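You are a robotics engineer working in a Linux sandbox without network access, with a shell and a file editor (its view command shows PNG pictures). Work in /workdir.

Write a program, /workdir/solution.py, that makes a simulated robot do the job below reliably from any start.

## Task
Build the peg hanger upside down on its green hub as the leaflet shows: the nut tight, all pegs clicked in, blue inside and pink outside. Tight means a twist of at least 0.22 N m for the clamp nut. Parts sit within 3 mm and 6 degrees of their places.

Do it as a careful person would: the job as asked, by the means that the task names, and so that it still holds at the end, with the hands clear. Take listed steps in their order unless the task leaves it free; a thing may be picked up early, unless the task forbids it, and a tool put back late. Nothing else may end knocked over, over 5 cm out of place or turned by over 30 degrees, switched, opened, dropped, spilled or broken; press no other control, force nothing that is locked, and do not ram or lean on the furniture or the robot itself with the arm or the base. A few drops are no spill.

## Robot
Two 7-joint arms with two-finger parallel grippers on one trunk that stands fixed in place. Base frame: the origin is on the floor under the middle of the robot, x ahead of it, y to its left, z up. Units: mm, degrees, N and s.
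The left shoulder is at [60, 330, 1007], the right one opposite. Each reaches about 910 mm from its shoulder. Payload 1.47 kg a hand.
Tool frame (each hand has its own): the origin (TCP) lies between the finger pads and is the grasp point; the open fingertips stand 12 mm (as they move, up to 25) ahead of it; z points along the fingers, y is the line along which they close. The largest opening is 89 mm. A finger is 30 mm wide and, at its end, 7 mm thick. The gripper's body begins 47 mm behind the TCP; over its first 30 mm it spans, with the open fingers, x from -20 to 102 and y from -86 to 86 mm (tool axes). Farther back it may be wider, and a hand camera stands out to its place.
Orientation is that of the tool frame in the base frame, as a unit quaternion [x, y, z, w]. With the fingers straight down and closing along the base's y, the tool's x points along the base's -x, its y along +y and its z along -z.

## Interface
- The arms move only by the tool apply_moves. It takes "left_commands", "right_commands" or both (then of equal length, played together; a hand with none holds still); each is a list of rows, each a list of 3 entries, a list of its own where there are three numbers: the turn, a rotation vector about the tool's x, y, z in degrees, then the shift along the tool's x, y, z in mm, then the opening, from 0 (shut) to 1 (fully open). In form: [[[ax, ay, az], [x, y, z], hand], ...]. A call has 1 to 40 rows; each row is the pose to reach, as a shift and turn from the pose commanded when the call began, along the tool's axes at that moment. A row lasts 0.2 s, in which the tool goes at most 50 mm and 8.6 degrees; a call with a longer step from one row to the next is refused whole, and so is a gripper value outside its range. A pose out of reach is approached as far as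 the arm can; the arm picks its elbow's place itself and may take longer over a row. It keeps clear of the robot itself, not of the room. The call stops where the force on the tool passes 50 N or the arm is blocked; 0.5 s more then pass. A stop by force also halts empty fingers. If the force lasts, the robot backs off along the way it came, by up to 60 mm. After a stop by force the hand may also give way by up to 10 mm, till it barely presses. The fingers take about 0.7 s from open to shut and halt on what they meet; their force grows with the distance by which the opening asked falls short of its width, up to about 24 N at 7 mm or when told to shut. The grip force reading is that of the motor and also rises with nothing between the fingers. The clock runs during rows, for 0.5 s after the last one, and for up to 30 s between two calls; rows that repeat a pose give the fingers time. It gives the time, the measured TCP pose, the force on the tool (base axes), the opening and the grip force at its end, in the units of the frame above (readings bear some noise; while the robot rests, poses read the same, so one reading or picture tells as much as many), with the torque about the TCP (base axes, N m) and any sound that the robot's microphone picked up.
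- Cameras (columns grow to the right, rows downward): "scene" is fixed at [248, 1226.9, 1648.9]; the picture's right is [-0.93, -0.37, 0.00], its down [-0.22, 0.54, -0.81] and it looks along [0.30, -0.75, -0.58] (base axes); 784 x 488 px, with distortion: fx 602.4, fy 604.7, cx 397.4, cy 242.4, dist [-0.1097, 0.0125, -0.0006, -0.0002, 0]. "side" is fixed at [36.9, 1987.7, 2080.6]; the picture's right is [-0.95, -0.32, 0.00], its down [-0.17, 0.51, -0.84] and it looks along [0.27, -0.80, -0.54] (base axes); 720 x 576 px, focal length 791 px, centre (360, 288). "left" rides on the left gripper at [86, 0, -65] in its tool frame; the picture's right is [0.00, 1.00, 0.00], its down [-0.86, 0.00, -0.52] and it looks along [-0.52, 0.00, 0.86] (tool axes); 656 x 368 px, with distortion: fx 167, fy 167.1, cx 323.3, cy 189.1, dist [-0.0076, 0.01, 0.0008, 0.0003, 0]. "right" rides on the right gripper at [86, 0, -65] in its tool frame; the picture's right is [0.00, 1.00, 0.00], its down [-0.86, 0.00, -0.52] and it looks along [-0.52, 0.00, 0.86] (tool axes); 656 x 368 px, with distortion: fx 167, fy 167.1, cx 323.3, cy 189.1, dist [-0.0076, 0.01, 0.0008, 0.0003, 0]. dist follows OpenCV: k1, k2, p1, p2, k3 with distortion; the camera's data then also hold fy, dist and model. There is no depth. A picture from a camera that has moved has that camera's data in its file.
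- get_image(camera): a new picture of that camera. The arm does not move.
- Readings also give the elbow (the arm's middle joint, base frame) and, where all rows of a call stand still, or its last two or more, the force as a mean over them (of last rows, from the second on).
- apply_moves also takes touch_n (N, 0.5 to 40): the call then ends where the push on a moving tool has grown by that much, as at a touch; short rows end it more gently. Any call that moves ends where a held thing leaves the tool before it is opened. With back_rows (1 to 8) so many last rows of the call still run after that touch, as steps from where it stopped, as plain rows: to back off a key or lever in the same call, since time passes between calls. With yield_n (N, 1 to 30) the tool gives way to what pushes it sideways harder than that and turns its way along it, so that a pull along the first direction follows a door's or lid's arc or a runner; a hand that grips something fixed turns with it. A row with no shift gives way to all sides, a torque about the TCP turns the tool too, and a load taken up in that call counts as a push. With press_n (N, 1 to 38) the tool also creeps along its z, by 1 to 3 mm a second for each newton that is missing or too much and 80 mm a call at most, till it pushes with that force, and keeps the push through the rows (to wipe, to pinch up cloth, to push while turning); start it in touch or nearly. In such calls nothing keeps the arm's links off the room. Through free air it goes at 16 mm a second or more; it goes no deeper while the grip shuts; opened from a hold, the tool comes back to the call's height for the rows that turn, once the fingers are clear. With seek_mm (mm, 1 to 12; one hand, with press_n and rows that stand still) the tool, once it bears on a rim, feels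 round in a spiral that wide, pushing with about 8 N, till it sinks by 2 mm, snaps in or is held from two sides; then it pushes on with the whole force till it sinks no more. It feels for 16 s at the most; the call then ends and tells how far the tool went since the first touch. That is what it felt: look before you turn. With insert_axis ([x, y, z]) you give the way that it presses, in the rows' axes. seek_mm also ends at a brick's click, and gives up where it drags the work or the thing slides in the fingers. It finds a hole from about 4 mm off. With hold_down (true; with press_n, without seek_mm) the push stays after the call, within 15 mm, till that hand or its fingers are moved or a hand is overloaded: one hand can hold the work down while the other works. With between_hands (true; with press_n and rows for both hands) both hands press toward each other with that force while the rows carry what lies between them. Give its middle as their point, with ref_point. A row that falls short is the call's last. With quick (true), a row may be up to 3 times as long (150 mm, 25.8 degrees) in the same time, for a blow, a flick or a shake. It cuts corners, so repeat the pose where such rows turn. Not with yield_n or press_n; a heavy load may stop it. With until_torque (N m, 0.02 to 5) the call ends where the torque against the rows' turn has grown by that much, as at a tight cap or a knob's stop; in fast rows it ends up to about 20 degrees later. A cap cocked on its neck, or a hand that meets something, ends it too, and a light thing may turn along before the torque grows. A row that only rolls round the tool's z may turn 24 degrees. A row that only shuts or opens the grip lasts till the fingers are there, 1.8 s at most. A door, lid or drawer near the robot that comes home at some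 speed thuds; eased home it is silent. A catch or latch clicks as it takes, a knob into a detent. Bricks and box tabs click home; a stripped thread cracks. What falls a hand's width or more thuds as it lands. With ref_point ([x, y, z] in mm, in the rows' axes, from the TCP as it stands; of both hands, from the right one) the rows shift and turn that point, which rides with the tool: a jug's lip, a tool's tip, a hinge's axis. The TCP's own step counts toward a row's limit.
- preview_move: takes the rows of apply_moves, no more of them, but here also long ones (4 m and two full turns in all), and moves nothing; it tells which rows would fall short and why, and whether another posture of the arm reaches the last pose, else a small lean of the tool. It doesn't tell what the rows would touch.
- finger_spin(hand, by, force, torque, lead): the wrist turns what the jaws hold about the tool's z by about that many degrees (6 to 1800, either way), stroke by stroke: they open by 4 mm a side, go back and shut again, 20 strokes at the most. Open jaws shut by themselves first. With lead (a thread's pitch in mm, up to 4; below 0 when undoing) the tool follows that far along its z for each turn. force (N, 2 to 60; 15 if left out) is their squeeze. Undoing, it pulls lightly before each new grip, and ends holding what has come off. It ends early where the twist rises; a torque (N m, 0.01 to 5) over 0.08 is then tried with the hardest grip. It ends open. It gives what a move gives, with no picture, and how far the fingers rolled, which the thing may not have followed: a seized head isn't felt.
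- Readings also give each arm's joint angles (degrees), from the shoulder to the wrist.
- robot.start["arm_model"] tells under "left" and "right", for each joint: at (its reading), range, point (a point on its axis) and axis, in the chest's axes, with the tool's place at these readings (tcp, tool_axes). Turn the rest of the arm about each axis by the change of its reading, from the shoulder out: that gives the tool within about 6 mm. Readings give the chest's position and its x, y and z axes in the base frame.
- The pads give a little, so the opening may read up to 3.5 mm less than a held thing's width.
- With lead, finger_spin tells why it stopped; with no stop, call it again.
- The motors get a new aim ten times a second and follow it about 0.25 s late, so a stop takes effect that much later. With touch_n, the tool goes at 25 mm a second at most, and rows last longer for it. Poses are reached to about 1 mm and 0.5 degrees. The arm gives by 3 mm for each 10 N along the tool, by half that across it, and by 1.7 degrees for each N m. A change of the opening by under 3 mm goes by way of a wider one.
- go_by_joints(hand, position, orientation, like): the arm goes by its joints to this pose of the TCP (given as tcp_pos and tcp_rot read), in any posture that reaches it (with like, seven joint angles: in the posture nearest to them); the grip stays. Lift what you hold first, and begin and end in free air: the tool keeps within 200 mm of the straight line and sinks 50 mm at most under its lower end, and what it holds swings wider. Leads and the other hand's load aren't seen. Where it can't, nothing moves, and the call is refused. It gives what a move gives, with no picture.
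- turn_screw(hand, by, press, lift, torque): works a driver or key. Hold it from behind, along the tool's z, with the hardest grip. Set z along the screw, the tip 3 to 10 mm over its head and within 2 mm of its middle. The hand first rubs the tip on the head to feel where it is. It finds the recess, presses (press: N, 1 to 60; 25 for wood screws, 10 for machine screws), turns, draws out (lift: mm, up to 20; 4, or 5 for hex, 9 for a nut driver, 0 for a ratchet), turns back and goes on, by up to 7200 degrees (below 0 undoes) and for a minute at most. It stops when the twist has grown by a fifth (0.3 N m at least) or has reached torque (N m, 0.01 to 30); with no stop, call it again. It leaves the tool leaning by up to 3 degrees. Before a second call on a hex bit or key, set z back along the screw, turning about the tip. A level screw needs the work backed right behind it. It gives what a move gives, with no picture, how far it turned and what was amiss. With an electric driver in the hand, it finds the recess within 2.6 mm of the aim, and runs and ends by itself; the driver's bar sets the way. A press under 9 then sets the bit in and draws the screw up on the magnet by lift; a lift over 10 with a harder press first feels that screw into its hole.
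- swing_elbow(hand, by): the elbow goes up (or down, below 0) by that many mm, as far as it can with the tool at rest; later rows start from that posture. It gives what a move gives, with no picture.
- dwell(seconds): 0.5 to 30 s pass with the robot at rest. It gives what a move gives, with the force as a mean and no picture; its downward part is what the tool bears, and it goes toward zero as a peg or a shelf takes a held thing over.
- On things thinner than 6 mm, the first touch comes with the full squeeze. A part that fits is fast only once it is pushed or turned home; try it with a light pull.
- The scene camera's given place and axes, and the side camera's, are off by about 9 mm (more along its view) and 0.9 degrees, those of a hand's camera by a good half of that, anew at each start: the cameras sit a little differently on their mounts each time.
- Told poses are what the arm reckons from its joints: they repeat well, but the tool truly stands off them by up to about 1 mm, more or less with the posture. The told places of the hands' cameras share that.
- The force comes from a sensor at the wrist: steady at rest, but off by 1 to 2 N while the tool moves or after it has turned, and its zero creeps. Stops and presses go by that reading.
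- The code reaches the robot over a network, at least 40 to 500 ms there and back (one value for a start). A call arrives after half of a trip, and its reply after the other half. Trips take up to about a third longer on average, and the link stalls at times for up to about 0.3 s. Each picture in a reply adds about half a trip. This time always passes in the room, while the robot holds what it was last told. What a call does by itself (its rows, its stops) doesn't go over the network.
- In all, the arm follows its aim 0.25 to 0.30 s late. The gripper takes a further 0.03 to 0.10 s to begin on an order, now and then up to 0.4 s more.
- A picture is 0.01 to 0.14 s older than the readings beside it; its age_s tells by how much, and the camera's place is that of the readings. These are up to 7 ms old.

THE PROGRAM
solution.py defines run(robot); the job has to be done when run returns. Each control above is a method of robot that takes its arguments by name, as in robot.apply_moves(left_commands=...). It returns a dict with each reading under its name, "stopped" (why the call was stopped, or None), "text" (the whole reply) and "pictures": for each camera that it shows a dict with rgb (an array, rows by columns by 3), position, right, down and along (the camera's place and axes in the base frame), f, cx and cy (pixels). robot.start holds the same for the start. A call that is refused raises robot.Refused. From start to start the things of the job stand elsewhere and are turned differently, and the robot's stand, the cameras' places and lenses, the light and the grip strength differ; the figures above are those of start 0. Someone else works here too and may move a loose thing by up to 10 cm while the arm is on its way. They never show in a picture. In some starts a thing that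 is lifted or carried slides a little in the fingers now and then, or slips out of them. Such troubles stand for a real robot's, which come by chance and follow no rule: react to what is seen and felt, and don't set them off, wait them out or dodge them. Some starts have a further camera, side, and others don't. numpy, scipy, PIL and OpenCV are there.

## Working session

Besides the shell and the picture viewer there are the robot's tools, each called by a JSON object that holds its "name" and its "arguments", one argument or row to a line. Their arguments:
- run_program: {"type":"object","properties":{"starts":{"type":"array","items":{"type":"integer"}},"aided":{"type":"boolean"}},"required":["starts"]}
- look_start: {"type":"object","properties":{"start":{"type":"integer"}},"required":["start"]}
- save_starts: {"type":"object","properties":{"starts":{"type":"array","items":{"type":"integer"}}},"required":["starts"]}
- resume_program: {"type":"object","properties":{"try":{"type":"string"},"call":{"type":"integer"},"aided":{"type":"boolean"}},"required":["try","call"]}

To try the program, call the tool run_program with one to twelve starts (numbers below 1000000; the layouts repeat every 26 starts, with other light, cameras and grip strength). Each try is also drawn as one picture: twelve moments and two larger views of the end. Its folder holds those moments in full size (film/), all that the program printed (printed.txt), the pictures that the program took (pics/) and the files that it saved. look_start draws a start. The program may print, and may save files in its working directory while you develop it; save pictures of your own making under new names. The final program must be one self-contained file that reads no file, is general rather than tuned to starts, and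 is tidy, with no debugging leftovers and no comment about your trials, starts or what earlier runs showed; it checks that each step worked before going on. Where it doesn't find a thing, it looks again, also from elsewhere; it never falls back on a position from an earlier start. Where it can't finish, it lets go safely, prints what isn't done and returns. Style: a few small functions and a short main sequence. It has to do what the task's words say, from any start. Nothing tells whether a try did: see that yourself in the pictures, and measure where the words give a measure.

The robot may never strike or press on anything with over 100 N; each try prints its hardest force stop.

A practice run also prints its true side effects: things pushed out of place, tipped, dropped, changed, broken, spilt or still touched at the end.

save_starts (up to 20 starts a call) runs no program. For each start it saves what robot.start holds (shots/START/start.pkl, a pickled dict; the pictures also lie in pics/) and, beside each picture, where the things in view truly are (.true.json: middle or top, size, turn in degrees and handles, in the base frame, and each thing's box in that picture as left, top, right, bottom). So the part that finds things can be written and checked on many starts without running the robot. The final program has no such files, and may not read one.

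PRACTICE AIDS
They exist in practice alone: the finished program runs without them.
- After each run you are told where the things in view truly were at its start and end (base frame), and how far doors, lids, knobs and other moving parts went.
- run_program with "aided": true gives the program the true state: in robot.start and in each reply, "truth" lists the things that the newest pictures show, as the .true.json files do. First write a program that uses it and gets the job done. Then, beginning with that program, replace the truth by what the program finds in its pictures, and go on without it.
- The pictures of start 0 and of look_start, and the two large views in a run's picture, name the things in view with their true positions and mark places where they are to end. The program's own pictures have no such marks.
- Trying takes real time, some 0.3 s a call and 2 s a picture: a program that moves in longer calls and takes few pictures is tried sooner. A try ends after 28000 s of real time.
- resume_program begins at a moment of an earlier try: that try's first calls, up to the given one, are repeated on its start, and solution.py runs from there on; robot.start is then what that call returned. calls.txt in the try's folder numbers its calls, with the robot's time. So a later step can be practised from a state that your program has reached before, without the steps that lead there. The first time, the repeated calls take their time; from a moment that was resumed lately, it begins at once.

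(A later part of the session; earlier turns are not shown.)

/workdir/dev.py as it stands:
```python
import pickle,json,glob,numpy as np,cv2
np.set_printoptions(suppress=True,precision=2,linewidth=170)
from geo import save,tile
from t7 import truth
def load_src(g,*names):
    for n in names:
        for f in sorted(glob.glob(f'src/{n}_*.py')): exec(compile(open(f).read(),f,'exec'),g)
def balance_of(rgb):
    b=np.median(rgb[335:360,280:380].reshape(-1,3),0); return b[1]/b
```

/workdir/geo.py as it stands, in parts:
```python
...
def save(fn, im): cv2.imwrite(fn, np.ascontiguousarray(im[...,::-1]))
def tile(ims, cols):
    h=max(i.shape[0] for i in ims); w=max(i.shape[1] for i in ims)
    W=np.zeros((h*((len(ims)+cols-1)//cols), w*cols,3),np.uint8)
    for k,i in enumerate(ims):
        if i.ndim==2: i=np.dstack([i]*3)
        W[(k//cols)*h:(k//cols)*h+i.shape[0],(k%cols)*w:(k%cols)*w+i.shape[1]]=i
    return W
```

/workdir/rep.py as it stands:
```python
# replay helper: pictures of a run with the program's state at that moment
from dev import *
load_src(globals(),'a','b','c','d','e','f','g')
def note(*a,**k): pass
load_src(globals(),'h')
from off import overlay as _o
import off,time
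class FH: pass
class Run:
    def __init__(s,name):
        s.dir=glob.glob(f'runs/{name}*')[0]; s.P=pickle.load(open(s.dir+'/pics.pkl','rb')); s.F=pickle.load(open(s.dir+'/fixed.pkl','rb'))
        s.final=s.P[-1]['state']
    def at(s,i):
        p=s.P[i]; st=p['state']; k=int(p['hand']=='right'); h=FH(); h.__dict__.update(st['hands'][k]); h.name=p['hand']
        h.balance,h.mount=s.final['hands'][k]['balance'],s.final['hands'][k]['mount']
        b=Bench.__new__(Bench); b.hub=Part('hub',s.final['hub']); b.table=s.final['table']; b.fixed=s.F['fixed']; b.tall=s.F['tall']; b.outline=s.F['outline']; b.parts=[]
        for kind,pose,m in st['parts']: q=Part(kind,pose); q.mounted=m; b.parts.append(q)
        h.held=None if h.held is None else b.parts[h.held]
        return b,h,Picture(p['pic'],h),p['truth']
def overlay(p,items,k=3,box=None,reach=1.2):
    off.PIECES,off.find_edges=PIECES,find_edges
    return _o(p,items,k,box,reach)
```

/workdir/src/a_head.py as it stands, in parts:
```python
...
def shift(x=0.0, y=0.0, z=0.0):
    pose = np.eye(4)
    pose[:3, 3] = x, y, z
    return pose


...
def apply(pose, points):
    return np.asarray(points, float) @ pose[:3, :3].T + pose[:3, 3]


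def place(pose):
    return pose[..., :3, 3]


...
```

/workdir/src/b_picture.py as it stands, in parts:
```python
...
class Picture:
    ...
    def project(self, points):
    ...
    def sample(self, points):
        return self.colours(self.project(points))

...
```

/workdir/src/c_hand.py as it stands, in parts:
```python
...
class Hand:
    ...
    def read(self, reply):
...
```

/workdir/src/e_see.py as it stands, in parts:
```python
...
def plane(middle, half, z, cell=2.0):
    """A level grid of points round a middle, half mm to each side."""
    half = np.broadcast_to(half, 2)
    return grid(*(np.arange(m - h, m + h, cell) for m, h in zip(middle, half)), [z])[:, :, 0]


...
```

```bash
cd /workdir && export OMP_NUM_THREADS=1; n=$(grep -n "in hand \[2.41" runs/016_start2/trace.txt | cut -d: -f1); sed -n "$((n-14)),$((n+16))p" runs/016_start2/trace.txt | cut -c1-240
```

```text
   # left [-1.66, 0.46, 1.03, 0.0, 0.0, 0.15] [0.97, 1.0, 1.0, 1.0] ERR [-1.4  0.2  0.7] yaw -0.7 tilt 0
   # PLAN arm left at [593.2 214.3 720.1] grip [142.    0.    2.5] tilt 0 side 180 slant [ 0.6 -5.   0. ] exit [0. 0. 0.] goal [550.7  26.5 793.6  72.1]
120 228.5 apply l 5r  [646.2, 2.2, 992.5] F [-0.2, 0.0, -0.3] w 28.5  cpu 2.1
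121 231.5 go_by l   [573.8, 354.0, 993.6] F [-1.3, -1.4, -0.8] w 28.5  
122 235.3 apply l 12r  [573.5, 355.7, 776.1] F [-1.1, -1.7, -0.9] w 28.5  
123 pic left 41 
   # last look arm [1.56, 1.7, 0.0, 0.0, 0.0, -0.07] [0.46, 0.0, 0.38, 0.0] ERR [  8.1 -74.4   0.1] yaw 0.1 tilt 0
124 237.8 apply l 8r {'touch_n': 5} [571.5, 356.3, 747.9] F [0.3, 0.1, 0.2] w 28.5  
125 238.9 apply l 1r  [571.6, 356.3, 748.2] F [0.0, 0.2, 0.5] w 18.3  
126 241.7 apply l 10r  [571.4, 355.8, 828.3] F [0.1, 0.2, 0.1] w 18.3  
127 243.8 apply l 5r  [570.3, 355.5, 977.0] F [0.1, 0.7, -0.8] w 18.3  
128 245.8 go_by l   [594.1, 163.2, 978.4] F [0.4, 0.6, -0.1] w 18.3  
129 248.9 apply l 8r  [594.2, 160.9, 840.6] F [0.3, 0.7, -0.7] w 18.3  
130 pic left 42 
   # in hand [2.41, 0.59, 8.77, -0.0, 7.73, -0.21] [0.28, 0.0, 0.38, 0.19] ERR [-25.3 -72.    3.2] yaw 0.1 tilt 4
   # host [1.12, -0.97, 0.0, 0.0, 0.0, -0.0] [0.0, 0.19, 0.0, 0.16, 0.0, 0.0]
131 252.4 apply l 10r {'touch_n': 3} [596.6, 159.7, 831.9] F [0.2, 0.5, -0.7] w 18.3 ['stopped in row 10 (left hand): TOUCH'] 
132 269.0 apply l 3r {'press_n': 3, 'seek_mm': 3} [595.8, 158.8, 821.8] F [-0.3, -0.3, 0.7] w 17.9 ['the left tool went since the first touch: [-1.1, -0.3, -8.2]', 'stopped in row 3 (left hand): it sank and bears again, or is held from two 
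133 271.3 apply l 8r  [596.1, 160.1, 829.3] F [0.6, 0.1, -0.8] w 17.9  
134 272.4 apply l 1r  [596.2, 160.2, 829.1] F [0.5, 0.3, -0.6] w 28.5  
135 273.5 apply l 2r  [596.0, 160.0, 853.8] F [0.1, 0.3, -0.7] w 28.5  
136 pic left 43 
   # left [-0.58, 0.05, -3.69, 0.0, 0.0, 0.74] [0.04, 0.0, 0.0, 0.31] ERR [-66.   88.5  -4.1] yaw 71.9 tilt 0
   # PLAN arm left at [506.5 384.8 720.1] grip [52.   0.   2.5] tilt 0 side 180 slant [0. 0. 0.] exit [0. 0. 0.] goal [519.9  16.4 793.6 144.1]
137 276.4 apply l 4r  [595.2, 160.2, 961.4] F [0.8, 0.1, -0.7] w 28.5  cpu 1.1
138 280.6 go_by l   [501.9, 333.6, 962.0] F [0.0, -0.6, -0.2] w 28.5  
139 283.3 apply l 10r  [500.9, 332.7, 774.4] F [0.1, -0.7, -0.2] w 28.5  
140 pic left 44 
   # last look arm [0.77, -0.12, 0.0, 0.0, 0.0, -0.17] [0.99, 1.0, 1.0, 1.0] ERR [-1.2 -0.2  0.1] yaw -0.6 tilt 0
141 285.9 apply l 8r {'touch_n': 5} [501.3, 332.1, 746.3] F [0.3, 0.2, -0.1] w 28.5  
142 286.9 apply l 1r  [501.3, 332.1, 746.4] F [0.1, -0.1, 0.4] w 17.9  
```

```bash
cd /workdir && export OMP_NUM_THREADS=1; sed -n 205,286p runs/016_start0/trace.txt | grep -v "apply\|go_by" | cut -c1-150; python - <<'E'
from rep import *
r=Run('016_start0')
for i in (44,46,48,50,52,54,56,58,60,63,66,69,72,96,101):
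    p=r.P[i]; print(i,p['hand'],[(t['centre'],t['yaw']) for t in p['truth'] if t['name']=='hanger arm'])
print([h['mount'] for h in r.final['hands']]); print(r.P[60]['truth'][0])
E
```

```text
174 pic left 45 
177 pic left 46 
   # arm [-0.39, 0.2, 0.0, 0.0, 0.0, 2.52] [0.81, 0.0, 1.0, 1.0] ERR [-0.1  0.1 -0.2] yaw -0.4 tilt 0
   # arm [0.77, 0.74, 0.0, 0.0, 0.0, 2.39] [0.81, 0.0, 1.0, 1.0] ERR [-0.9  1.1 -0.2] yaw 0.5 tilt 0
   # arm [0.1, 0.26, 0.0, 0.0, 0.0, 2.4] [0.81, 0.0, 1.0, 1.0] ERR [-1.6  0.6 -0.2] yaw -0.5 tilt 0
   # arm [-0.14, -0.33, 0.0, 0.0, 0.0, 2.18] [0.76, 0.0, 1.0, 1.0] ERR [-1.2 -0.1 -0.2] yaw 0.3 tilt 0
   # arm [-0.95, 0.04, 0.0, 0.0, 0.0, 2.26] [0.43, 0.0, 0.81, 1.0] ERR [-1.3 -0.7 -0.2] yaw 0.3 tilt 0
180 pic left 47 
   # last look arm [-0.5, 0.7, 0.0, 0.0, 0.0, -0.11] [0.74, 0.0, 0.94, 1.0] ERR [-0.6  0.7 -0.2] yaw -0.5 tilt 0
186 pic left 48 
   # straightened [-0.29, 0.07, 0.0, 0.0, 0.0, 0.73] [0.73, 0.0, 0.88, 1.0] ERR [ 0.  -0.1 -0.2] yaw -0.2 tilt 0
190 pic left 49 
   # last look arm [-0.09, -0.25, 0.0, 0.0, 0.0, -0.01] [0.74, 0.0, 1.0, 1.0] ERR [-0.  -0.3 -0.2] yaw -0.2 tilt 0
196 pic left 50 
   # straightened [0.08, 0.15, 0.0, 0.0, 0.0, 0.6] [0.76, 0.0, 0.75, 1.0] ERR [ 0.4  0.9 -0.2] yaw -0.3 tilt 0
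200 pic left 51 
   # last look arm [-0.6, -0.5, 0.0, 0.0, 0.0, -1.84] [0.73, 0.0, 1.0, 1.0] ERR [-1.5 -0.2 -0.2] yaw -0.4 tilt 0
206 pic left 52 
   # straightened [0.18, 0.31, 0.0, 0.0, 0.0, 0.29] [0.73, 0.0, 1.0, 1.0] ERR [-1.3 -0.3 -0.2] yaw -0.6 tilt 0
210 pic left 53 
   # last look arm [-0.68, -0.42, 0.0, 0.0, 0.0, -1.79] [0.74, 0.0, 1.0, 1.0] ERR [-0.6 -0.7 -0.2] yaw -0.3 tilt 0
216 pic left 54 
   # straightened [-0.09, -0.22, 0.0, 0.0, 0.0, 0.3] [0.74, 0.0, 1.0, 1.0] ERR [-1.8 -0.1 -0.2] yaw -0.6 tilt 0
220 pic left 55 
   # last look arm [-0.53, -0.42, 0.0, 0.0, 0.0, -1.76] [0.73, 0.0, 0.94, 1.0] ERR [-0.3 -0.9 -0.2] yaw -0.5 tilt 0
226 pic left 56 
   # straightened [-0.07, -0.14, 0.0, 0.0, 0.0, -0.09] [0.73, 0.0, 0.88, 1.0] ERR [-0.7 -0.2 -0.2] yaw -0.0 tilt 0
231 pic right 57 
   # last look arm [0.84, -0.21, 0.0, 0.0, 0.0, -1.46] [0.73, 0.0, 1.0, 0.94] ERR [ 0.2 -0.1 -0.2] yaw -0.1 tilt 0
237 pic right 58 
   # straightened [-0.12, -0.55, 0.0, 0.0, 0.0, 0.09] [0.73, 0.0, 1.0, 1.0] ERR [ 0.1 -0.5 -0.2] yaw 0.2 tilt 0
   # PLAN blue left at [ 531.5 -245.5  727.3] grip [ 0.  0. 54.] tilt 16 side 0 slant [ 0.  0. -0.] exit [0. 0. 0.] goal [742.9 100.9 799.3   0.7]
44 left [([675.0, 13.0, 801.0], -70.0), ([566.0, 152.0, 801.0], 147.0), ([569.0, 43.0, 801.0], -142.0), ([736.0, 103.0, 801.0], 3.0), ([669.0, 190.0, 801.0], 74.0)]
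46 left [([675.0, 13.0, 801.0], -70.0), ([566.0, 152.0, 801.0], 147.0), ([569.0, 43.0, 801.0], -142.0), ([736.0, 103.0, 801.0], 3.0), ([669.0, 190.0, 801.0], 74.0)]
48 left [([672.0, 12.0, 801.0], -71.0), ([567.0, 155.0, 801.0], 145.0), ([567.0, 46.0, 801.0], -143.0), ([736.0, 101.0, 801.0], 1.0), ([672.0, 190.0, 801.0], 73.0)]
50 left [([672.0, 12.0, 801.0], -71.0), ([567.0, 155.0, 801.0], 145.0), ([567.0, 45.0, 801.0], -143.0), ([736.0, 100.0, 801.0], 1.0), ([672.0, 190.0, 801.0], 73.0)]
52 left [([672.0, 12.0, 801.0], -71.0), ([567.0, 155.0, 801.0], 145.0), ([568.0, 45.0, 801.0], -143.0), ([736.0, 101.0, 801.0], 1.0), ([672.0, 190.0, 801.0], 73.0)]
54 left [([672.0, 12.0, 801.0], -71.0), ([568.0, 155.0, 801.0], 145.0), ([567.0, 46.0, 801.0], -143.0), ([736.0, 100.0, 801.0], 1.0), ([672.0, 190.0, 801.0], 72.0)]
56 left [([672.0, 11.0, 801.0], -71.0), ([567.0, 154.0, 801.0], 145.0), ([567.0, 45.0, 801.0], -144.0), ([736.0, 100.0, 801.0], 1.0), ([672.0, 189.0, 801.0], 73.0)]
58 right [([671.0, 11.0, 801.0], -72.0), ([568.0, 154.0, 801.0], 145.0), ([567.0, 45.0, 801.0], -144.0), ([736.0, 100.0, 801.0], 1.0), ([672.0, 189.0, 801.0], 72.0)]
60 left [([671.0, 11.0, 801.0], -72.0), ([568.0, 154.0, 801.0], 145.0), ([567.0, 45.0, 801.0], -144.0), ([736.0, 100.0, 801.0], 1.0), ([672.0, 189.0, 801.0], 72.0)]
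63 right [([672.0, 11.0, 801.0], -71.0), ([566.0, 153.0, 801.0], 145.0), ([567.0, 44.0, 801.0], -143.0), ([736.0, 101.0, 801.0], 2.0), ([670.0, 189.0, 801.0], 73.0)]
66 right [([672.0, 12.0, 801.0], -71.0), ([566.0, 154.0, 801.0], 145.0), ([567.0, 45.0, 801.0], -143.0), ([736.0, 102.0, 801.0], 2.0), ([670.0, 190.0, 801.0], 73.0)]
69 right [([672.0, 12.0, 801.0], -71.0), ([566.0, 154.0, 801.0], 145.0), ([567.0, 45.0, 801.0], -143.0), ([736.0, 102.0, 801.0], 2.0), ([670.0, 190.0, 801.0], 73.0)]
72 left [([672.0, 11.0, 801.0], -71.0), ([567.0, 153.0, 801.0], 145.0), ([567.0, 44.0, 801.0], -143.0), ([736.0, 101.0, 801.0], 1.0), ([671.0, 189.0, 801.0], 73.0)]
96 left [([672.0, 11.0, 801.0], -71.0), ([567.0, 153.0, 801.0], 145.0), ([567.0, 44.0, 801.0], -143.0), ([736.0, 101.0, 801.0], 1.0), ([671.0, 189.0, 801.0], 73.0)]
101 right [([673.0, 12.0, 801.0], -71.0), ([566.0, 153.0, 801.0], 146.0), ([568.0, 44.0, 801.0], -142.0), ([736.0, 102.0, 801.0], 2.0), ([667.0, 190.0, 801.0], 77.0)]
[array([ 8.33,  3.2 , -6.05,  0.43,  0.33, -0.3 ]), array([-3.15,  1.19, -1.39,  0.01,  0.08,  0.1 ])]
{'name': 'hanger arm', 'centre': [671.0, 11.0, 801.0], 'size': [153.0, 18.0, 14.0], 'yaw': -72.0, 'tilt': 0, 'foot_top_z': [794.0, 808.0]}
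```

```bash
cd /workdir && export OMP_NUM_THREADS=1; cat > t30.py <<'E'
from rep import *
r=Run('016_start0'); ims=[]
for i in (12,15,44,45,46,58):
    b,h,p,tr=r.at(i); print(i,[(t['name'],t['centre'],t['yaw']) for t in tr if t['name'] not in('hanger arm','swivel peg')])
    pts=plane(place(b.hub.pose)[:2],64,b.hub.pose[2,3]+9,0.2); im=np.clip(p.sample(pts)*1.3,0,255).astype(np.uint8).copy()
    for k in SPOKES:
        for y in(-11.5,11.5):
            a=apply(b.hub.pose@k,[[30,y,0],[52,y,0]]); q=((a[:,:2]-pts[0,0,:2])/.2).round().astype(int)[:,::-1]
            cv2.line(im,tuple(q[0].tolist()),tuple(q[1].tolist()),(255,0,0),1)
    ims.append(im[::-1,::-1])
save('tmp/a.png',tile(ims,3))
E
python t30.py
```

```text
12 [('clamp nut', [588.0, -83.0, 731.0], 47.0)]
15 [('clamp nut', [588.0, -83.0, 731.0], 47.0)]
44 [('clamp nut', [643.0, 100.0, 817.0], 25.0)]
45 [('clamp nut', [643.0, 100.0, 817.0], 25.0)]
46 [('clamp nut', [643.0, 100.0, 817.0], 25.0)]
58 [('clamp nut', [643.0, 100.0, 817.0], 23.0)]
```

View /workdir/tmp/a.png

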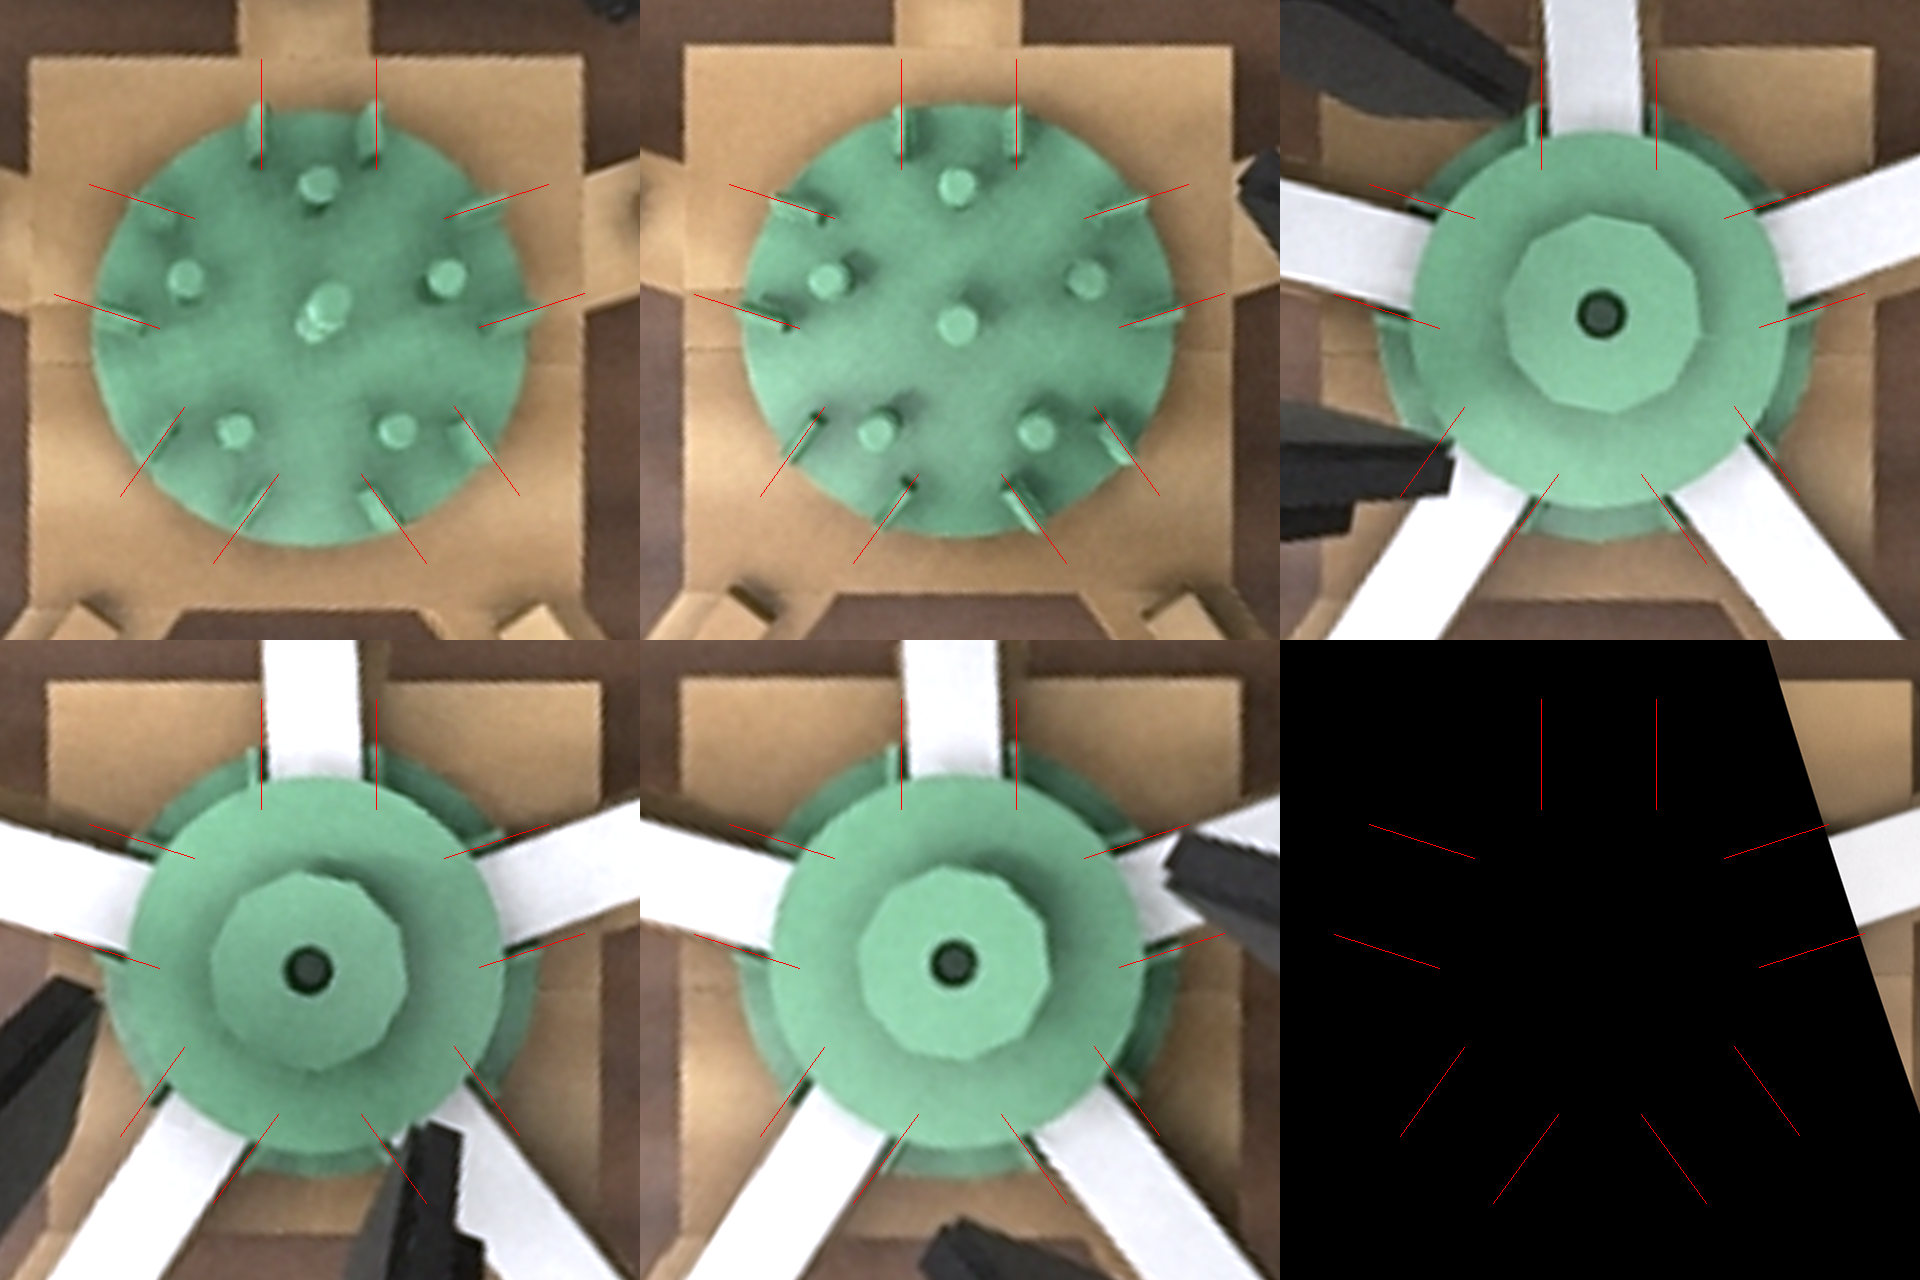

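```bash
cd /workdir && export OMP_NUM_THREADS=1
cat > t29.py <<'E'
from rep import *
import sys
r=Run(sys.argv[1]); ims=[]
for i in eval(sys.argv[2]):
    b,h,p,tr=r.at(i); p.rgb=(r.P[i]['pic']['rgb']*h.balance).astype(np.float32)
    im=overlay(p,[(h.held.pose,h.held.kind)],5)
    ims.append(im[190*5:368*5,290*5:366*5])
save('tmp/a.png',tile(ims,5))
E
python t29.py 016_start0 "[60,63,72,96,97]"
```

```text
(no output)
```

View /workdir/tmp/a.png

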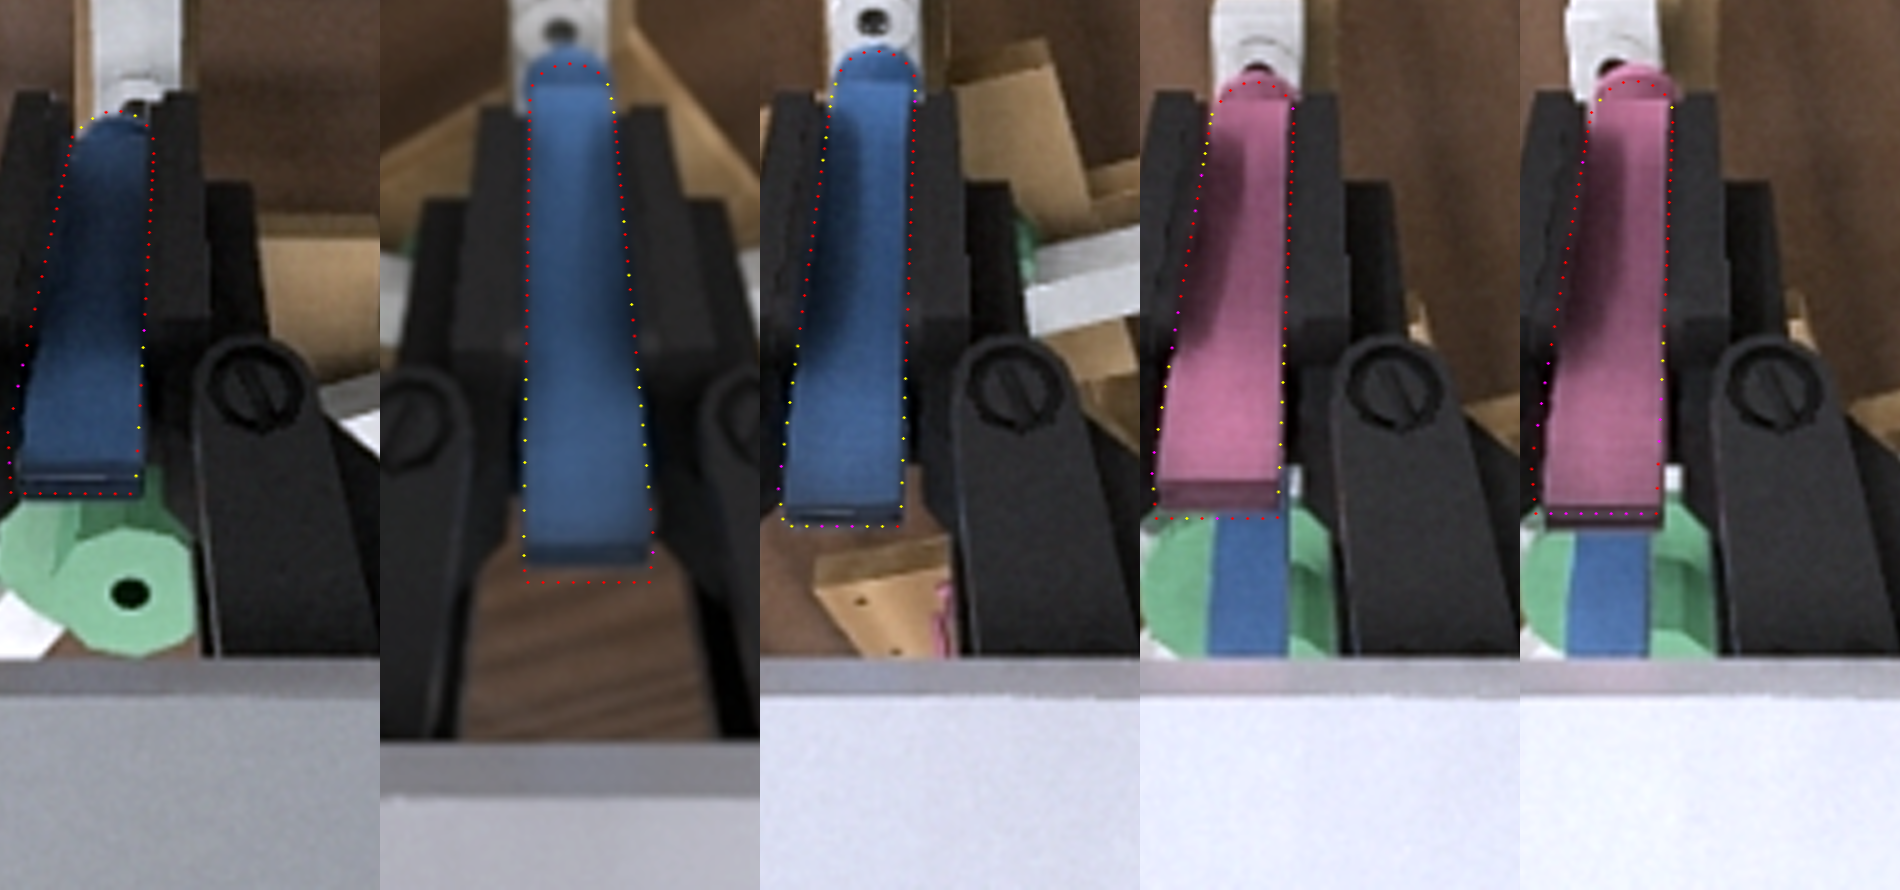

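```bash
cd /workdir && export OMP_NUM_THREADS=1; grep -h TROUBLE runs/016_*/trace.txt | sort | uniq -c; cat > t31.py <<'E'
from rep import *
D=[]
for s in (0,1,2,3,7,9,11,12,16,20,22,23):
    r=Run(f'016_start{s}')
    for n in('left','right'):
        I=[i for i in range(18) if r.P[i]['hand']==n]
        g=np.median([r.P[i]['pic']['rgb'][:,305:345].min(2).mean(1) for i in I],0); g2=np.std([r.P[i]['pic']['rgb'][:,305:345].min(2).mean(1) for i in I],0)
        g=np.min([r.P[i]['pic']['rgb'][:,305:345].min(2).mean(1) for i in I],0)
        row=next(k for k in range(367,250,-1) if g[k]<.5*g[-1] and g[k-2]<.5*g[-1] and g[k-4]<.5*g[-1])
        b,h,p,t=r.at(I[0]); D.append((row,h.pose,p))
f=lambda q:[p.project(apply(pose,[q[0],0,q[1]]))[1]-row for row,pose,p in D]
q=least_squares(f,[30,-47],loss='soft_l1').x; print(q,np.round(f(q)),[d[0] for d in D]); print(np.round(f([30,-47])))
E
python t31.py
```

```text
      2    # TROUBLE a part slipped out of the fingers
     30    # TROUBLE no arm part is found within reach
      2    # TROUBLE the arm part isn't where it was
      1    # TROUBLE the fingers didn't get hold of the pink part
      1    # TROUBLE the pink part isn't where it wasTraceback (most recent call last):
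  File "/workdir/t31.py", line 9, in <module>
    row=next(k for k in range(367,250,-1) if g[k]<.5*g[-1] and g[k-2]<.5*g[-1] and g[k-4]<.5*g[-1])
StopIteration
```

```bash
cd /workdir && export OMP_NUM_THREADS=1; cat > t31.py <<'E'
from rep import *
D=[];ims=[]
for s in (0,1,2,3,7,9,11,12,16,20,22,23):
    r=Run(f'016_start{s}')
    for n in('left','right'):
        I=[i for i in range(18) if r.P[i]['hand']==n]
        b,h,p,t=r.at(I[0]); im=r.P[I[0]]['pic']['rgb'].copy(); row=int(p.project(apply(h.pose,[30,0,-47]))[1]); 
        im[min(row,367),300:320]=(255,0,0); ims.append(cv2.resize(im[270:,280:360],None,fx=2,fy=2,interpolation=cv2.INTER_NEAREST))
save('tmp/a.png',tile(ims,12))
E
python t31.py; grep -B8 -A3 "isn't where it was" runs/016_start[1-9]*/trace.txt | grep "PLAN\|last look\|TROUBLE" | cut -c1-220
```

```text
runs/016_start20/trace.txt-   # PLAN arm left at [522.9 199.  720.4] grip [72.   0.   2.5] tilt 0 side 180 slant [0. 0. 0.] exit [0. 0. 0.] goal [702.  125.7 793.9  71.8]
runs/016_start20/trace.txt-   # last look arm [-1.01, 2.31, 0.0, 0.0, 0.0, -0.16] [0.01, 0.0, 0.19, 0.19] ERR [-35.2 -68.3   0.4] yaw -0.5 tilt 0
runs/016_start20/trace.txt:   # TROUBLE the arm part isn't where it was
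runs/016_start3/trace.txt-   # PLAN arm left at [ 219.3 -392.1  719.3] grip [52.   0.   2.5] tilt 0 side 180 slant [ 0. -0.  0.] exit [0. 0. 0.] goal [451.   24.4 792.8 -72. ]
runs/016_start3/trace.txt-   # last look arm [1.94, -3.37, 0.0, 0.0, 0.0, -0.87] [0.0, 0.0, 0.25, 0.25] ERR [-144.5 -318.6  -74.7] yaw -125.9 tilt 0
runs/016_start3/trace.txt:   # TROUBLE the arm part isn't where it was
```

View /workdir/tmp/a.png

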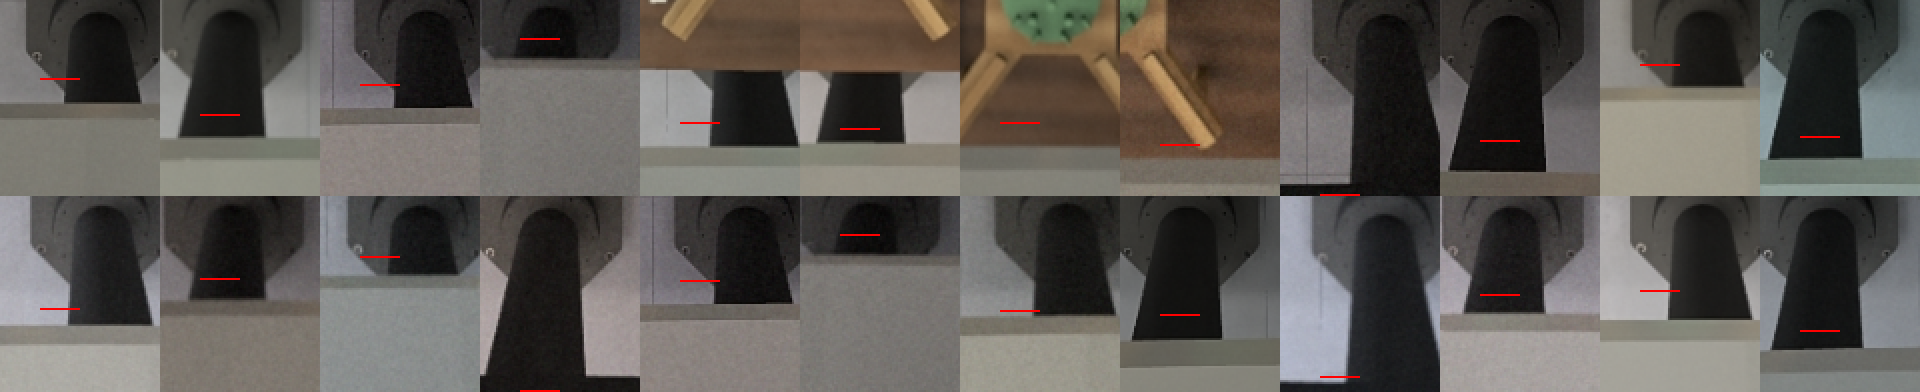

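```bash
cd /workdir && export OMP_NUM_THREADS=1; python - <<'E'
import glob,re
for f in sorted(glob.glob('runs/016_*/trace.txt')):
    L=open(f).read().split('\n')
    for i,l in enumerate(L):
        if '# in hand' in l and '# host' in L[i+1]:
            h=re.findall(r'\[([^\]]*)\]',L[i+1]); s=L[i+3] if 'seek' in L[i+3] else ''
            m=re.search(r'first touch: (\[[^\]]*\])',s)
            lf=next(x for x in L[i:i+12]+['# left'] if '# left' in x)
            print(f[9:16],'host',h[0].split(', ')[:2],'met',h[1],'T' if 'TOUCH' in L[i+2] else '-',m.group(1) if m else '', '|',lf.split('ERR')[0][9:])
E
```

```text
start0/ host ['-0.19', '-0.26'] met 0.14, 0.0, 0.0, 0.0, 0.0, 0.47 -  |  [-0.42, 0.07, 0.89, 0.0, 0.0, -0.01] [0.81, 0.64, 0.94, 1.0] 
start0/ host ['-0.33', '-0.57'] met 0.62, 0.0, 0.53, 0.0, 0.0, 0.0 T  |  [-0.36, 0.42, 0.47, 0.0, 0.0, -0.05] [0.93, 1.0, 1.0, 1.0] 
start0/ host ['-0.63', '-0.17'] met 0.49, 0.52, 0.0, 0.0, 0.0, 0.0 -  |  [-1.05, 0.2, 0.74, 0.0, 0.0, 0.12] [0.82, 1.0, 1.0, 1.0] 
start0/ host ['-0.7', '0.24'] met 0.38, 0.0, 0.11, 0.0, 0.0, 0.57 T  |  [-0.37, 0.31, 0.88, 0.0, 0.0, -0.04] [0.72, 1.0, 1.0, 1.0] 
start0/ host ['0.26', '0.59'] met 0.36, 0.38, 0.0, 0.0, 0.16, 0.0 -  |  [-0.07, 0.81, 0.84, 0.0, 0.0, -0.24] [0.71, 1.0, 1.0, 1.0] 
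start1/ host ['0.44', '0.22'] met 0.77, 0.0, 0.0, 0.17, 0.0, 0.78 T  |  [-0.12, 0.16, 1.31, 0.0, 0.0, -0.29] [0.9, 1.0, 0.88, 0.94] 
start12 host ['0.37', '0.21'] met 0.44, 0.5, 0.0, 0.09, 0.0, 0.0 T  |  [0.69, -0.08, 0.75, 0.0, 0.0, -0.2] [0.97, 1.0, 1.0, 1.0] 
start12 host ['1.17', '-0.11'] met 0.58, 0.0, 0.0, 0.04, 0.0, 0.68 T  |  [-0.7, 0.92, 1.09, 0.0, 0.0, 0.21] [0.99, 1.0, 1.0, 1.0] 
start12 host ['0.31', '-0.41'] met 0.52, 0.0, 0.03, 0.0, 0.01, 0.0 T  |  [-0.07, 0.68, 0.97, 0.0, 0.0, 0.01] [0.89, 0.88, 1.0, 1.0] 
start16 host ['0.55', '0.19'] met 0.76, 0.1, 0.75, 0.0, 0.59, 0.02 T  |  [-0.07, -1.37, 0.71, 0.0, 0.0, 0.29] [0.94, 1.0, 1.0, 1.0] 
start16 host ['-0.08', '-0.22'] met 0.7, 0.64, 0.0, 0.01, 0.0, 0.0 T  |  [-0.06, 0.23, 1.39, 0.0, 0.0, 0.26] [0.98, 1.0, 1.0, 1.0] 
start16 host ['-0.89', '0.61'] met 0.29, 0.71, 0.0, 0.0, 0.69, 0.0 -  |  [-0.29, -1.17, 0.81, 0.0, 0.0, -0.09] [0.97, 0.69, 1.0, 1.0] 
start16 host ['0.42', '0.46'] met 0.46, 0.0, 0.0, 0.01, 0.0, 0.31 T  |  [-0.89, -0.29, 0.98, 0.0, 0.0, 0.07] [1.0, 1.0, 1.0, 1.0] 
start2/ host ['-1.0', '0.45'] met 0.37, 0.0, 0.0, 0.0, 0.0, 0.74 -  |  [-1.66, 0.46, 1.03, 0.0, 0.0, 0.15] [0.97, 1.0, 1.0, 1.0] 
start2/ host ['1.12', '-0.97'] met 0.0, 0.19, 0.0, 0.16, 0.0, 0.0 T [-1.1, -0.3, -8.2] |  [-0.58, 0.05, -3.69, 0.0, 0.0, 0.74] [0.04, 0.0, 0.0, 0.31] 
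start2/ host ['-0.95', '-0.18'] met 0.61, 0.0, 0.01, 0.0, 0.37, 0.0 T  |  [0.58, 0.51, 1.21, 0.0, 0.0, -0.27] [0.91, 0.88, 1.0, 1.0] 
start2/ host ['-0.95', '-0.5'] met 0.54, 0.0, 0.0, 0.0, 0.0, 0.69 T  |  [1.42, 0.02, 0.9, 0.0, 0.0, 0.09] [0.82, 0.94, 1.0, 1.0] 
start20 host ['1.43', '-0.78'] met 0.23, 0.0, 0.0, 0.11, 0.0, 0.66 T  |  [-0.52, 1.0, 0.78, 0.0, 0.0, 0.12] [0.88, 1.0, 1.0, 1.0] 
start20 host ['-0.14', '-0.4'] met 0.26, 0.0, 0.53, 0.0, 0.0, 0.12 T  |  [-0.11, -0.81, 2.03, 0.0, 0.0, -0.01] [1.0, 1.0, 1.0, 1.0] 
start20 host ['0.39', '-1.08'] met 0.29, 0.0, 0.68, 0.0, 0.0, 0.0 T  |  [-0.68, 0.86, 0.78, 0.0, 0.0, 0.13] [0.94, 1.0, 1.0, 1.0] 
start20 host ['0.36', '-0.35'] met 0.51, 0.34, 0.0, 0.08, 0.32, 0.81 T [-0.3, -1.1, -6.3] |  [-0.2, -0.46, 0.91, 0.0, 0.0, -1.07] [0.83, 1.0, 1.0, 0.0] 
start20 host ['1.16', '0.11'] met 0.16, 0.32, 0.0, 0.0, 0.02, 0.0 T [-0.4, 0.5, -10.6] |  [0.03, 1.13, 1.96, 0.0, 0.0, -0.13] [0.86, 1.0, 1.0, 1.0] 
start22 host ['-0.05', '0.47'] met 0.29, 0.43, 0.0, 0.0, 0.26, 0.0 T  |  [-1.46, 0.14, 1.42, 0.0, 0.0, 0.03] [0.81, 1.0, 1.0, 0.75] 
start23 host ['0.11', '-0.27'] met 0.58, 0.71, 0.0, 0.11, 0.0, 0.0 T  |  [-0.22, -0.53, 1.46, 0.0, 0.0, -0.01] [0.86, 1.0, 1.0, 1.0] 
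start23 host ['0.29', '-0.35'] met 0.36, 0.0, 0.0, 0.02, 0.0, 0.73 T  |  [0.07, 0.71, 1.46, 0.0, 0.0, -0.01] [0.98, 1.0, 1.0, 1.0] 
start23 host ['0.2', '-0.62'] met 0.44, 0.0, 0.0, 0.0, 0.0, 0.0 T  |  [-0.2, 0.54, 1.51, 0.0, 0.0, -0.28] [0.94, 1.0, 1.0, 1.0] 
start23 host ['0.08', '0.2'] met 0.43, 0.69, 0.0, 0.0, 0.31, 0.0 T  |  [-0.07, 0.27, 1.14, 0.0, 0.0, 0.1] [0.96, 1.0, 1.0, 1.0] 
start3/ host ['-0.21', '0.39'] met 0.66, 0.0, 0.53, 0.0, 0.0, 0.7 T  |  [-0.2, -0.41, 1.65, 0.0, 0.0, 0.14] [0.92, 1.0, 1.0, 0.94] 
start3/ host ['-0.41', '0.54'] met 0.32, 0.0, 0.68, 0.0, 0.64, 0.0 T  |  [0.34, -0.8, 0.9, 0.0, 0.0, 0.3] [0.81, 1.0, 1.0, 1.0] 
start3/ host ['-0.36', '-1.4'] met 0.39, 0.0, 0.0, 0.0, 0.0, 0.61 T  |  [0.82, 0.75, 0.53, 0.0, 0.0, -0.15] [1.0, 1.0, 1.0, 1.0] 
start3/ host ['-0.35', '0.44'] met 0.43, 0.02, 0.0, 0.0, 0.0, 0.0 T  |  [0.66, -0.09, 1.66, 0.0, 0.0, -0.3] [0.87, 1.0, 1.0, 1.0] 
start9/ host ['0.22', '-0.01'] met 0.77, 0.0, 0.6, 0.0, 0.63, 0.0 T  |  [0.51, -0.29, 0.79, 0.0, 0.0, 0.14] [0.97, 1.0, 1.0, 1.0] 
start9/ host ['-0.77', '0.61'] met 0.69, 0.0, 0.7, 0.0, 0.0, 0.69 T  |  [-0.45, 0.28, 1.34, 0.0, 0.0, 0.31] [0.9, 1.0, 1.0, 1.0] 
start9/ host ['0.86', '0.74'] met 0.57, 0.0, 0.0, 0.0, 0.0, 0.63 -  |  [-0.58, 0.33, 1.58, 0.0, 0.0, 0.15] [0.96, 1.0, 1.0, 1.0] 
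start9/ host ['-0.24', '0.09'] met 0.53, 0.01, 0.0, 0.0, 0.0, 0.0 T  |  [0.14, 0.36, 1.19, 0.0, 0.0, 0.16] [0.98, 1.0, 1.0, 1.0] 
```

```bash
cd /workdir && export OMP_NUM_THREADS=1; grep -h -B4 -A4 "finge " runs/016_start0/trace.txt runs/016_start20/trace.txt | cut -c1-330; python t22.py 20 7 12 2
```

```text
157 293.2 apply l 3r  [642.4, 99.1, 853.9] F [0.2, -0.2, -0.1] w 33.1  
158 pic left 42 
   # host [-0.3, -0.5, 0.0, 0.0, 0.0, 0.0] [0.26, 0.01, 0.0, 0.0, 0.0, 0.0]
159 296.0 apply l 10r {'touch_n': 3} [642.4, 99.0, 844.3] F [-0.2, 0.0, 0.5] w 33.1 ['stopped in row 8 (left hand): TOUCH'] 
160 337.8 finge l  {'by': 720, 'force': 20, 'torque': 0.3, 'lead': 1.25} [641.6, 99.4, 843.2] F [-0.5, -0.2, 0.1] w 50.5 ['fingers rolled: 720.0', 'strokes: 5'] 
161 388.5 finge l  {'by': 720, 'force': 20, 'torque': 0.3, 'lead': 1.25} [642.3, 99.1, 843.0] F [-0.6, -0.4, 0.1] w 50.5 ['fingers rolled: 720.0', 'strokes: 5'] 
162 439.2 finge l  {'by': 720, 'force': 20, 'torque': 0.3, 'lead': 1.25} [642.0, 99.9, 840.9] F [-0.8, -0.5, 0.1] w 50.2 ['fingers rolled: 720.0', 'strokes: 5'] 
163 460.0 finge l  {'by': 720, 'force': 20, 'torque': 0.3, 'lead': 1.25} [642.2, 99.9, 841.4] F [0.2, -0.8, -0.2] w 49.8 ['fingers rolled: 2.0', 'strokes: 2', 'stopped: the twist at the wrist rose to the torque asked for'] 
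164 461.4 apply l 1r  [642.2, 99.9, 841.4] F [-0.1, -0.5, -0.2] w 45.6  
165 462.6 apply l 2r  [642.0, 99.9, 858.8] F [0.0, -0.8, -0.3] w 45.6  
166 pic left 43 
   # left [-0.68, 0.64, -0.17, 0.0, 0.0, 0.0] [0.33, 0.38] ERR [-1.3  0.5 -0.3] yaw -24.9 tilt 0
--
181 342.9 apply l 3r  [694.4, 99.7, 852.6] F [-0.1, -0.1, -0.3] w 32.8  
182 pic left 51 
   # host [0.97, -1.53, 0.0, 0.0, 0.0, 0.0] [0.23, 0.0, 0.0, 0.0, 0.0, 0.0]
183 345.2 apply l 9r {'touch_n': 3} [695.2, 98.7, 844.3] F [0.3, 0.1, 0.1] w 32.8 ['stopped in row 7 (left hand): TOUCH'] 
184 387.2 finge l  {'by': 720, 'force': 20, 'torque': 0.3, 'lead': 1.25} [693.0, 99.5, 842.7] F [0.3, 0.2, -0.4] w 49.6 ['fingers rolled: 720.0', 'strokes: 5'] 
185 437.4 finge l  {'by': 720, 'force': 20, 'torque': 0.3, 'lead': 1.25} [694.2, 99.1, 843.5] F [0.5, 0.1, -0.7] w 48.4 ['fingers rolled: 720.0', 'strokes: 5'] 
186 487.6 finge l  {'by': 720, 'force': 20, 'torque': 0.3, 'lead': 1.25} [693.3, 98.0, 842.8] F [0.7, -0.2, -0.7] w 48.4 ['fingers rolled: 720.0', 'strokes: 5'] 
187 508.4 finge l  {'by': 720, 'force': 20, 'torque': 0.3, 'lead': 1.25} [693.4, 98.8, 842.9] F [0.3, 0.2, -0.4] w 48.4 ['fingers rolled: 11.0', 'strokes: 2', 'stopped: the twist at the wrist rose to the torque asked for'] 
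188 509.3 apply l 1r  [693.4, 98.7, 842.9] F [0.3, 0.2, -0.5] w 45.6  
189 510.4 apply l 2r  [693.8, 98.9, 859.7] F [0.1, 0.5, -0.2] w 45.6  
190 pic left 52 
   # left [0.5, -1.12, 0.32, 0.0, 0.0, 0.0] [0.25, 0.12] ERR [ 0.9 -1.5  0.3] yaw 90.8 tilt 0
20 [692. 100.] | l72 l72x40 l52t12 l52t36w-33r4 l52t12 | l6 | r54t16y20 l62t32 l54t24 l54t8 r54 | r54t24y20 r54t16y20 l62t40 l54t24 r54 29s
7 [692.   0.] | l52t24 l52r10 l52 l52t48w34r3 l52t24 | l12t20x20>[-120.  180.] l6 | r54t32 r54t32 r54 r54 r54 | r72t48 r72t48 r54t8 r54 r54 20s
12 [642.  50.] | l142t58w15x40 l52t12x40 l52 l52 l52 | l6 | r54t24 l54t8 r54 r54 r54 | l54t48 l54t24 r54 r54 r54 25s
2 [542.   0.] | l82 l52 l52 l52 l52 | l6 | r54 r54 r54 r54 r54 | r54t8 r54t8 r54 r54 r54 17s
```

```bash
cd /workdir && export OMP_NUM_THREADS=1; grep -B1 "last look \(blue\|pink\)" runs/016_start0/trace.txt runs/016_start20/trace.txt | grep -v '^--' | sed 's/.*txt.//' | paste - - | cut -c1-150 | head -9; cat > t29.py <<'E'
from rep import *
import sys
r=Run(sys.argv[1]); ims=[]
for i in eval(sys.argv[2]):
    b,h,p,tr=r.at(i); part=min([q for q in b.parts if q.kind in SOCKETS and not q.mounted],key=lambda q:np.linalg.norm(place(q.pose@shift(z=54))-place(h.pose)+60*Z))
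    t=min([t for t in tr if t['name']=='swivel peg'],key=lambda t:np.linalg.norm(t['centre']-place(part.pose))); print(place(part.pose),t['centre'])
    im=overlay(p,[(part.pose,part.kind)],8)
    ims.append(im[165*8:265*8,300*8:348*8])
save('tmp/a.png',tile(ims,5))
E
python t29.py 016_start0 "[59,62,65,71,95]"
```

```text
241 pic left 59 	   # last look blue [0.06, 0.33, 0.0, 0.0, 0.0, -0.0] [1.0] ERR [-0.5 -0.2  0.6] yaw 3.2 tilt 0
257 pic right 62 	   # last look blue [-1.91, -0.17, 0.0, 0.0, 0.0, 0.0] [0.52] ERR [-2.  -0.4  0.6] yaw -3.3 tilt 0
273 pic right 65 	   # last look blue [0.14, -0.03, 0.0, 0.0, 0.0, 0.0] [0.62] ERR [ 0.1 -0.4  0.6] yaw -2.6 tilt 0
288 pic right 68 	   # last look blue [-1.24, -0.7, 0.0, 0.0, 0.0, -0.0] [0.48] ERR [-1.6 -0.8  0.6] yaw 1.8 tilt 0
302 pic left 71 	   # last look blue [0.14, 0.25, 0.0, 0.0, 0.0, 0.0] [0.92] ERR [-0.5 -0.1  0.6] yaw 1.4 tilt 0
317 pic left 74 	   # last look pink [-0.58, 0.59, 0.0, 0.0, 0.0, 0.0] [0.83] ERR [-1.6 -0.1  0.6] yaw 7.2 tilt 0
377 pic left 95 	   # last look pink [-0.72, 1.08, 0.0, 0.0, 0.0, -0.0] [0.62] ERR [-1.4  0.6  0.6] yaw -6.8 tilt 0
416 pic right 100 	   # last look pink [-0.36, -0.08, 0.0, 0.0, 0.0, 0.0] [0.35] ERR [-0.7  0.   0.6] yaw -1.3 tilt 0
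457 pic left 105 	   # last look pink [0.05, 0.8, 0.0, 0.0, 0.0, 0.0] [0.84] ERR [-0.6  0.7  0.6] yaw 0.0 tilt 0
[ 531.48 -245.49  727.33] [532.0, -245.0, 767.0]
[ 675.89 -245.29  727.33] [676.0, -245.0, 767.0]
[ 627.95 -245.39  727.33] [628.0, -245.0, 767.0]
[ 531.37 -185.4   727.33] [532.0, -185.0, 767.0]
[ 579.19 -185.52  727.33] [580.0, -185.0, 767.0]
```

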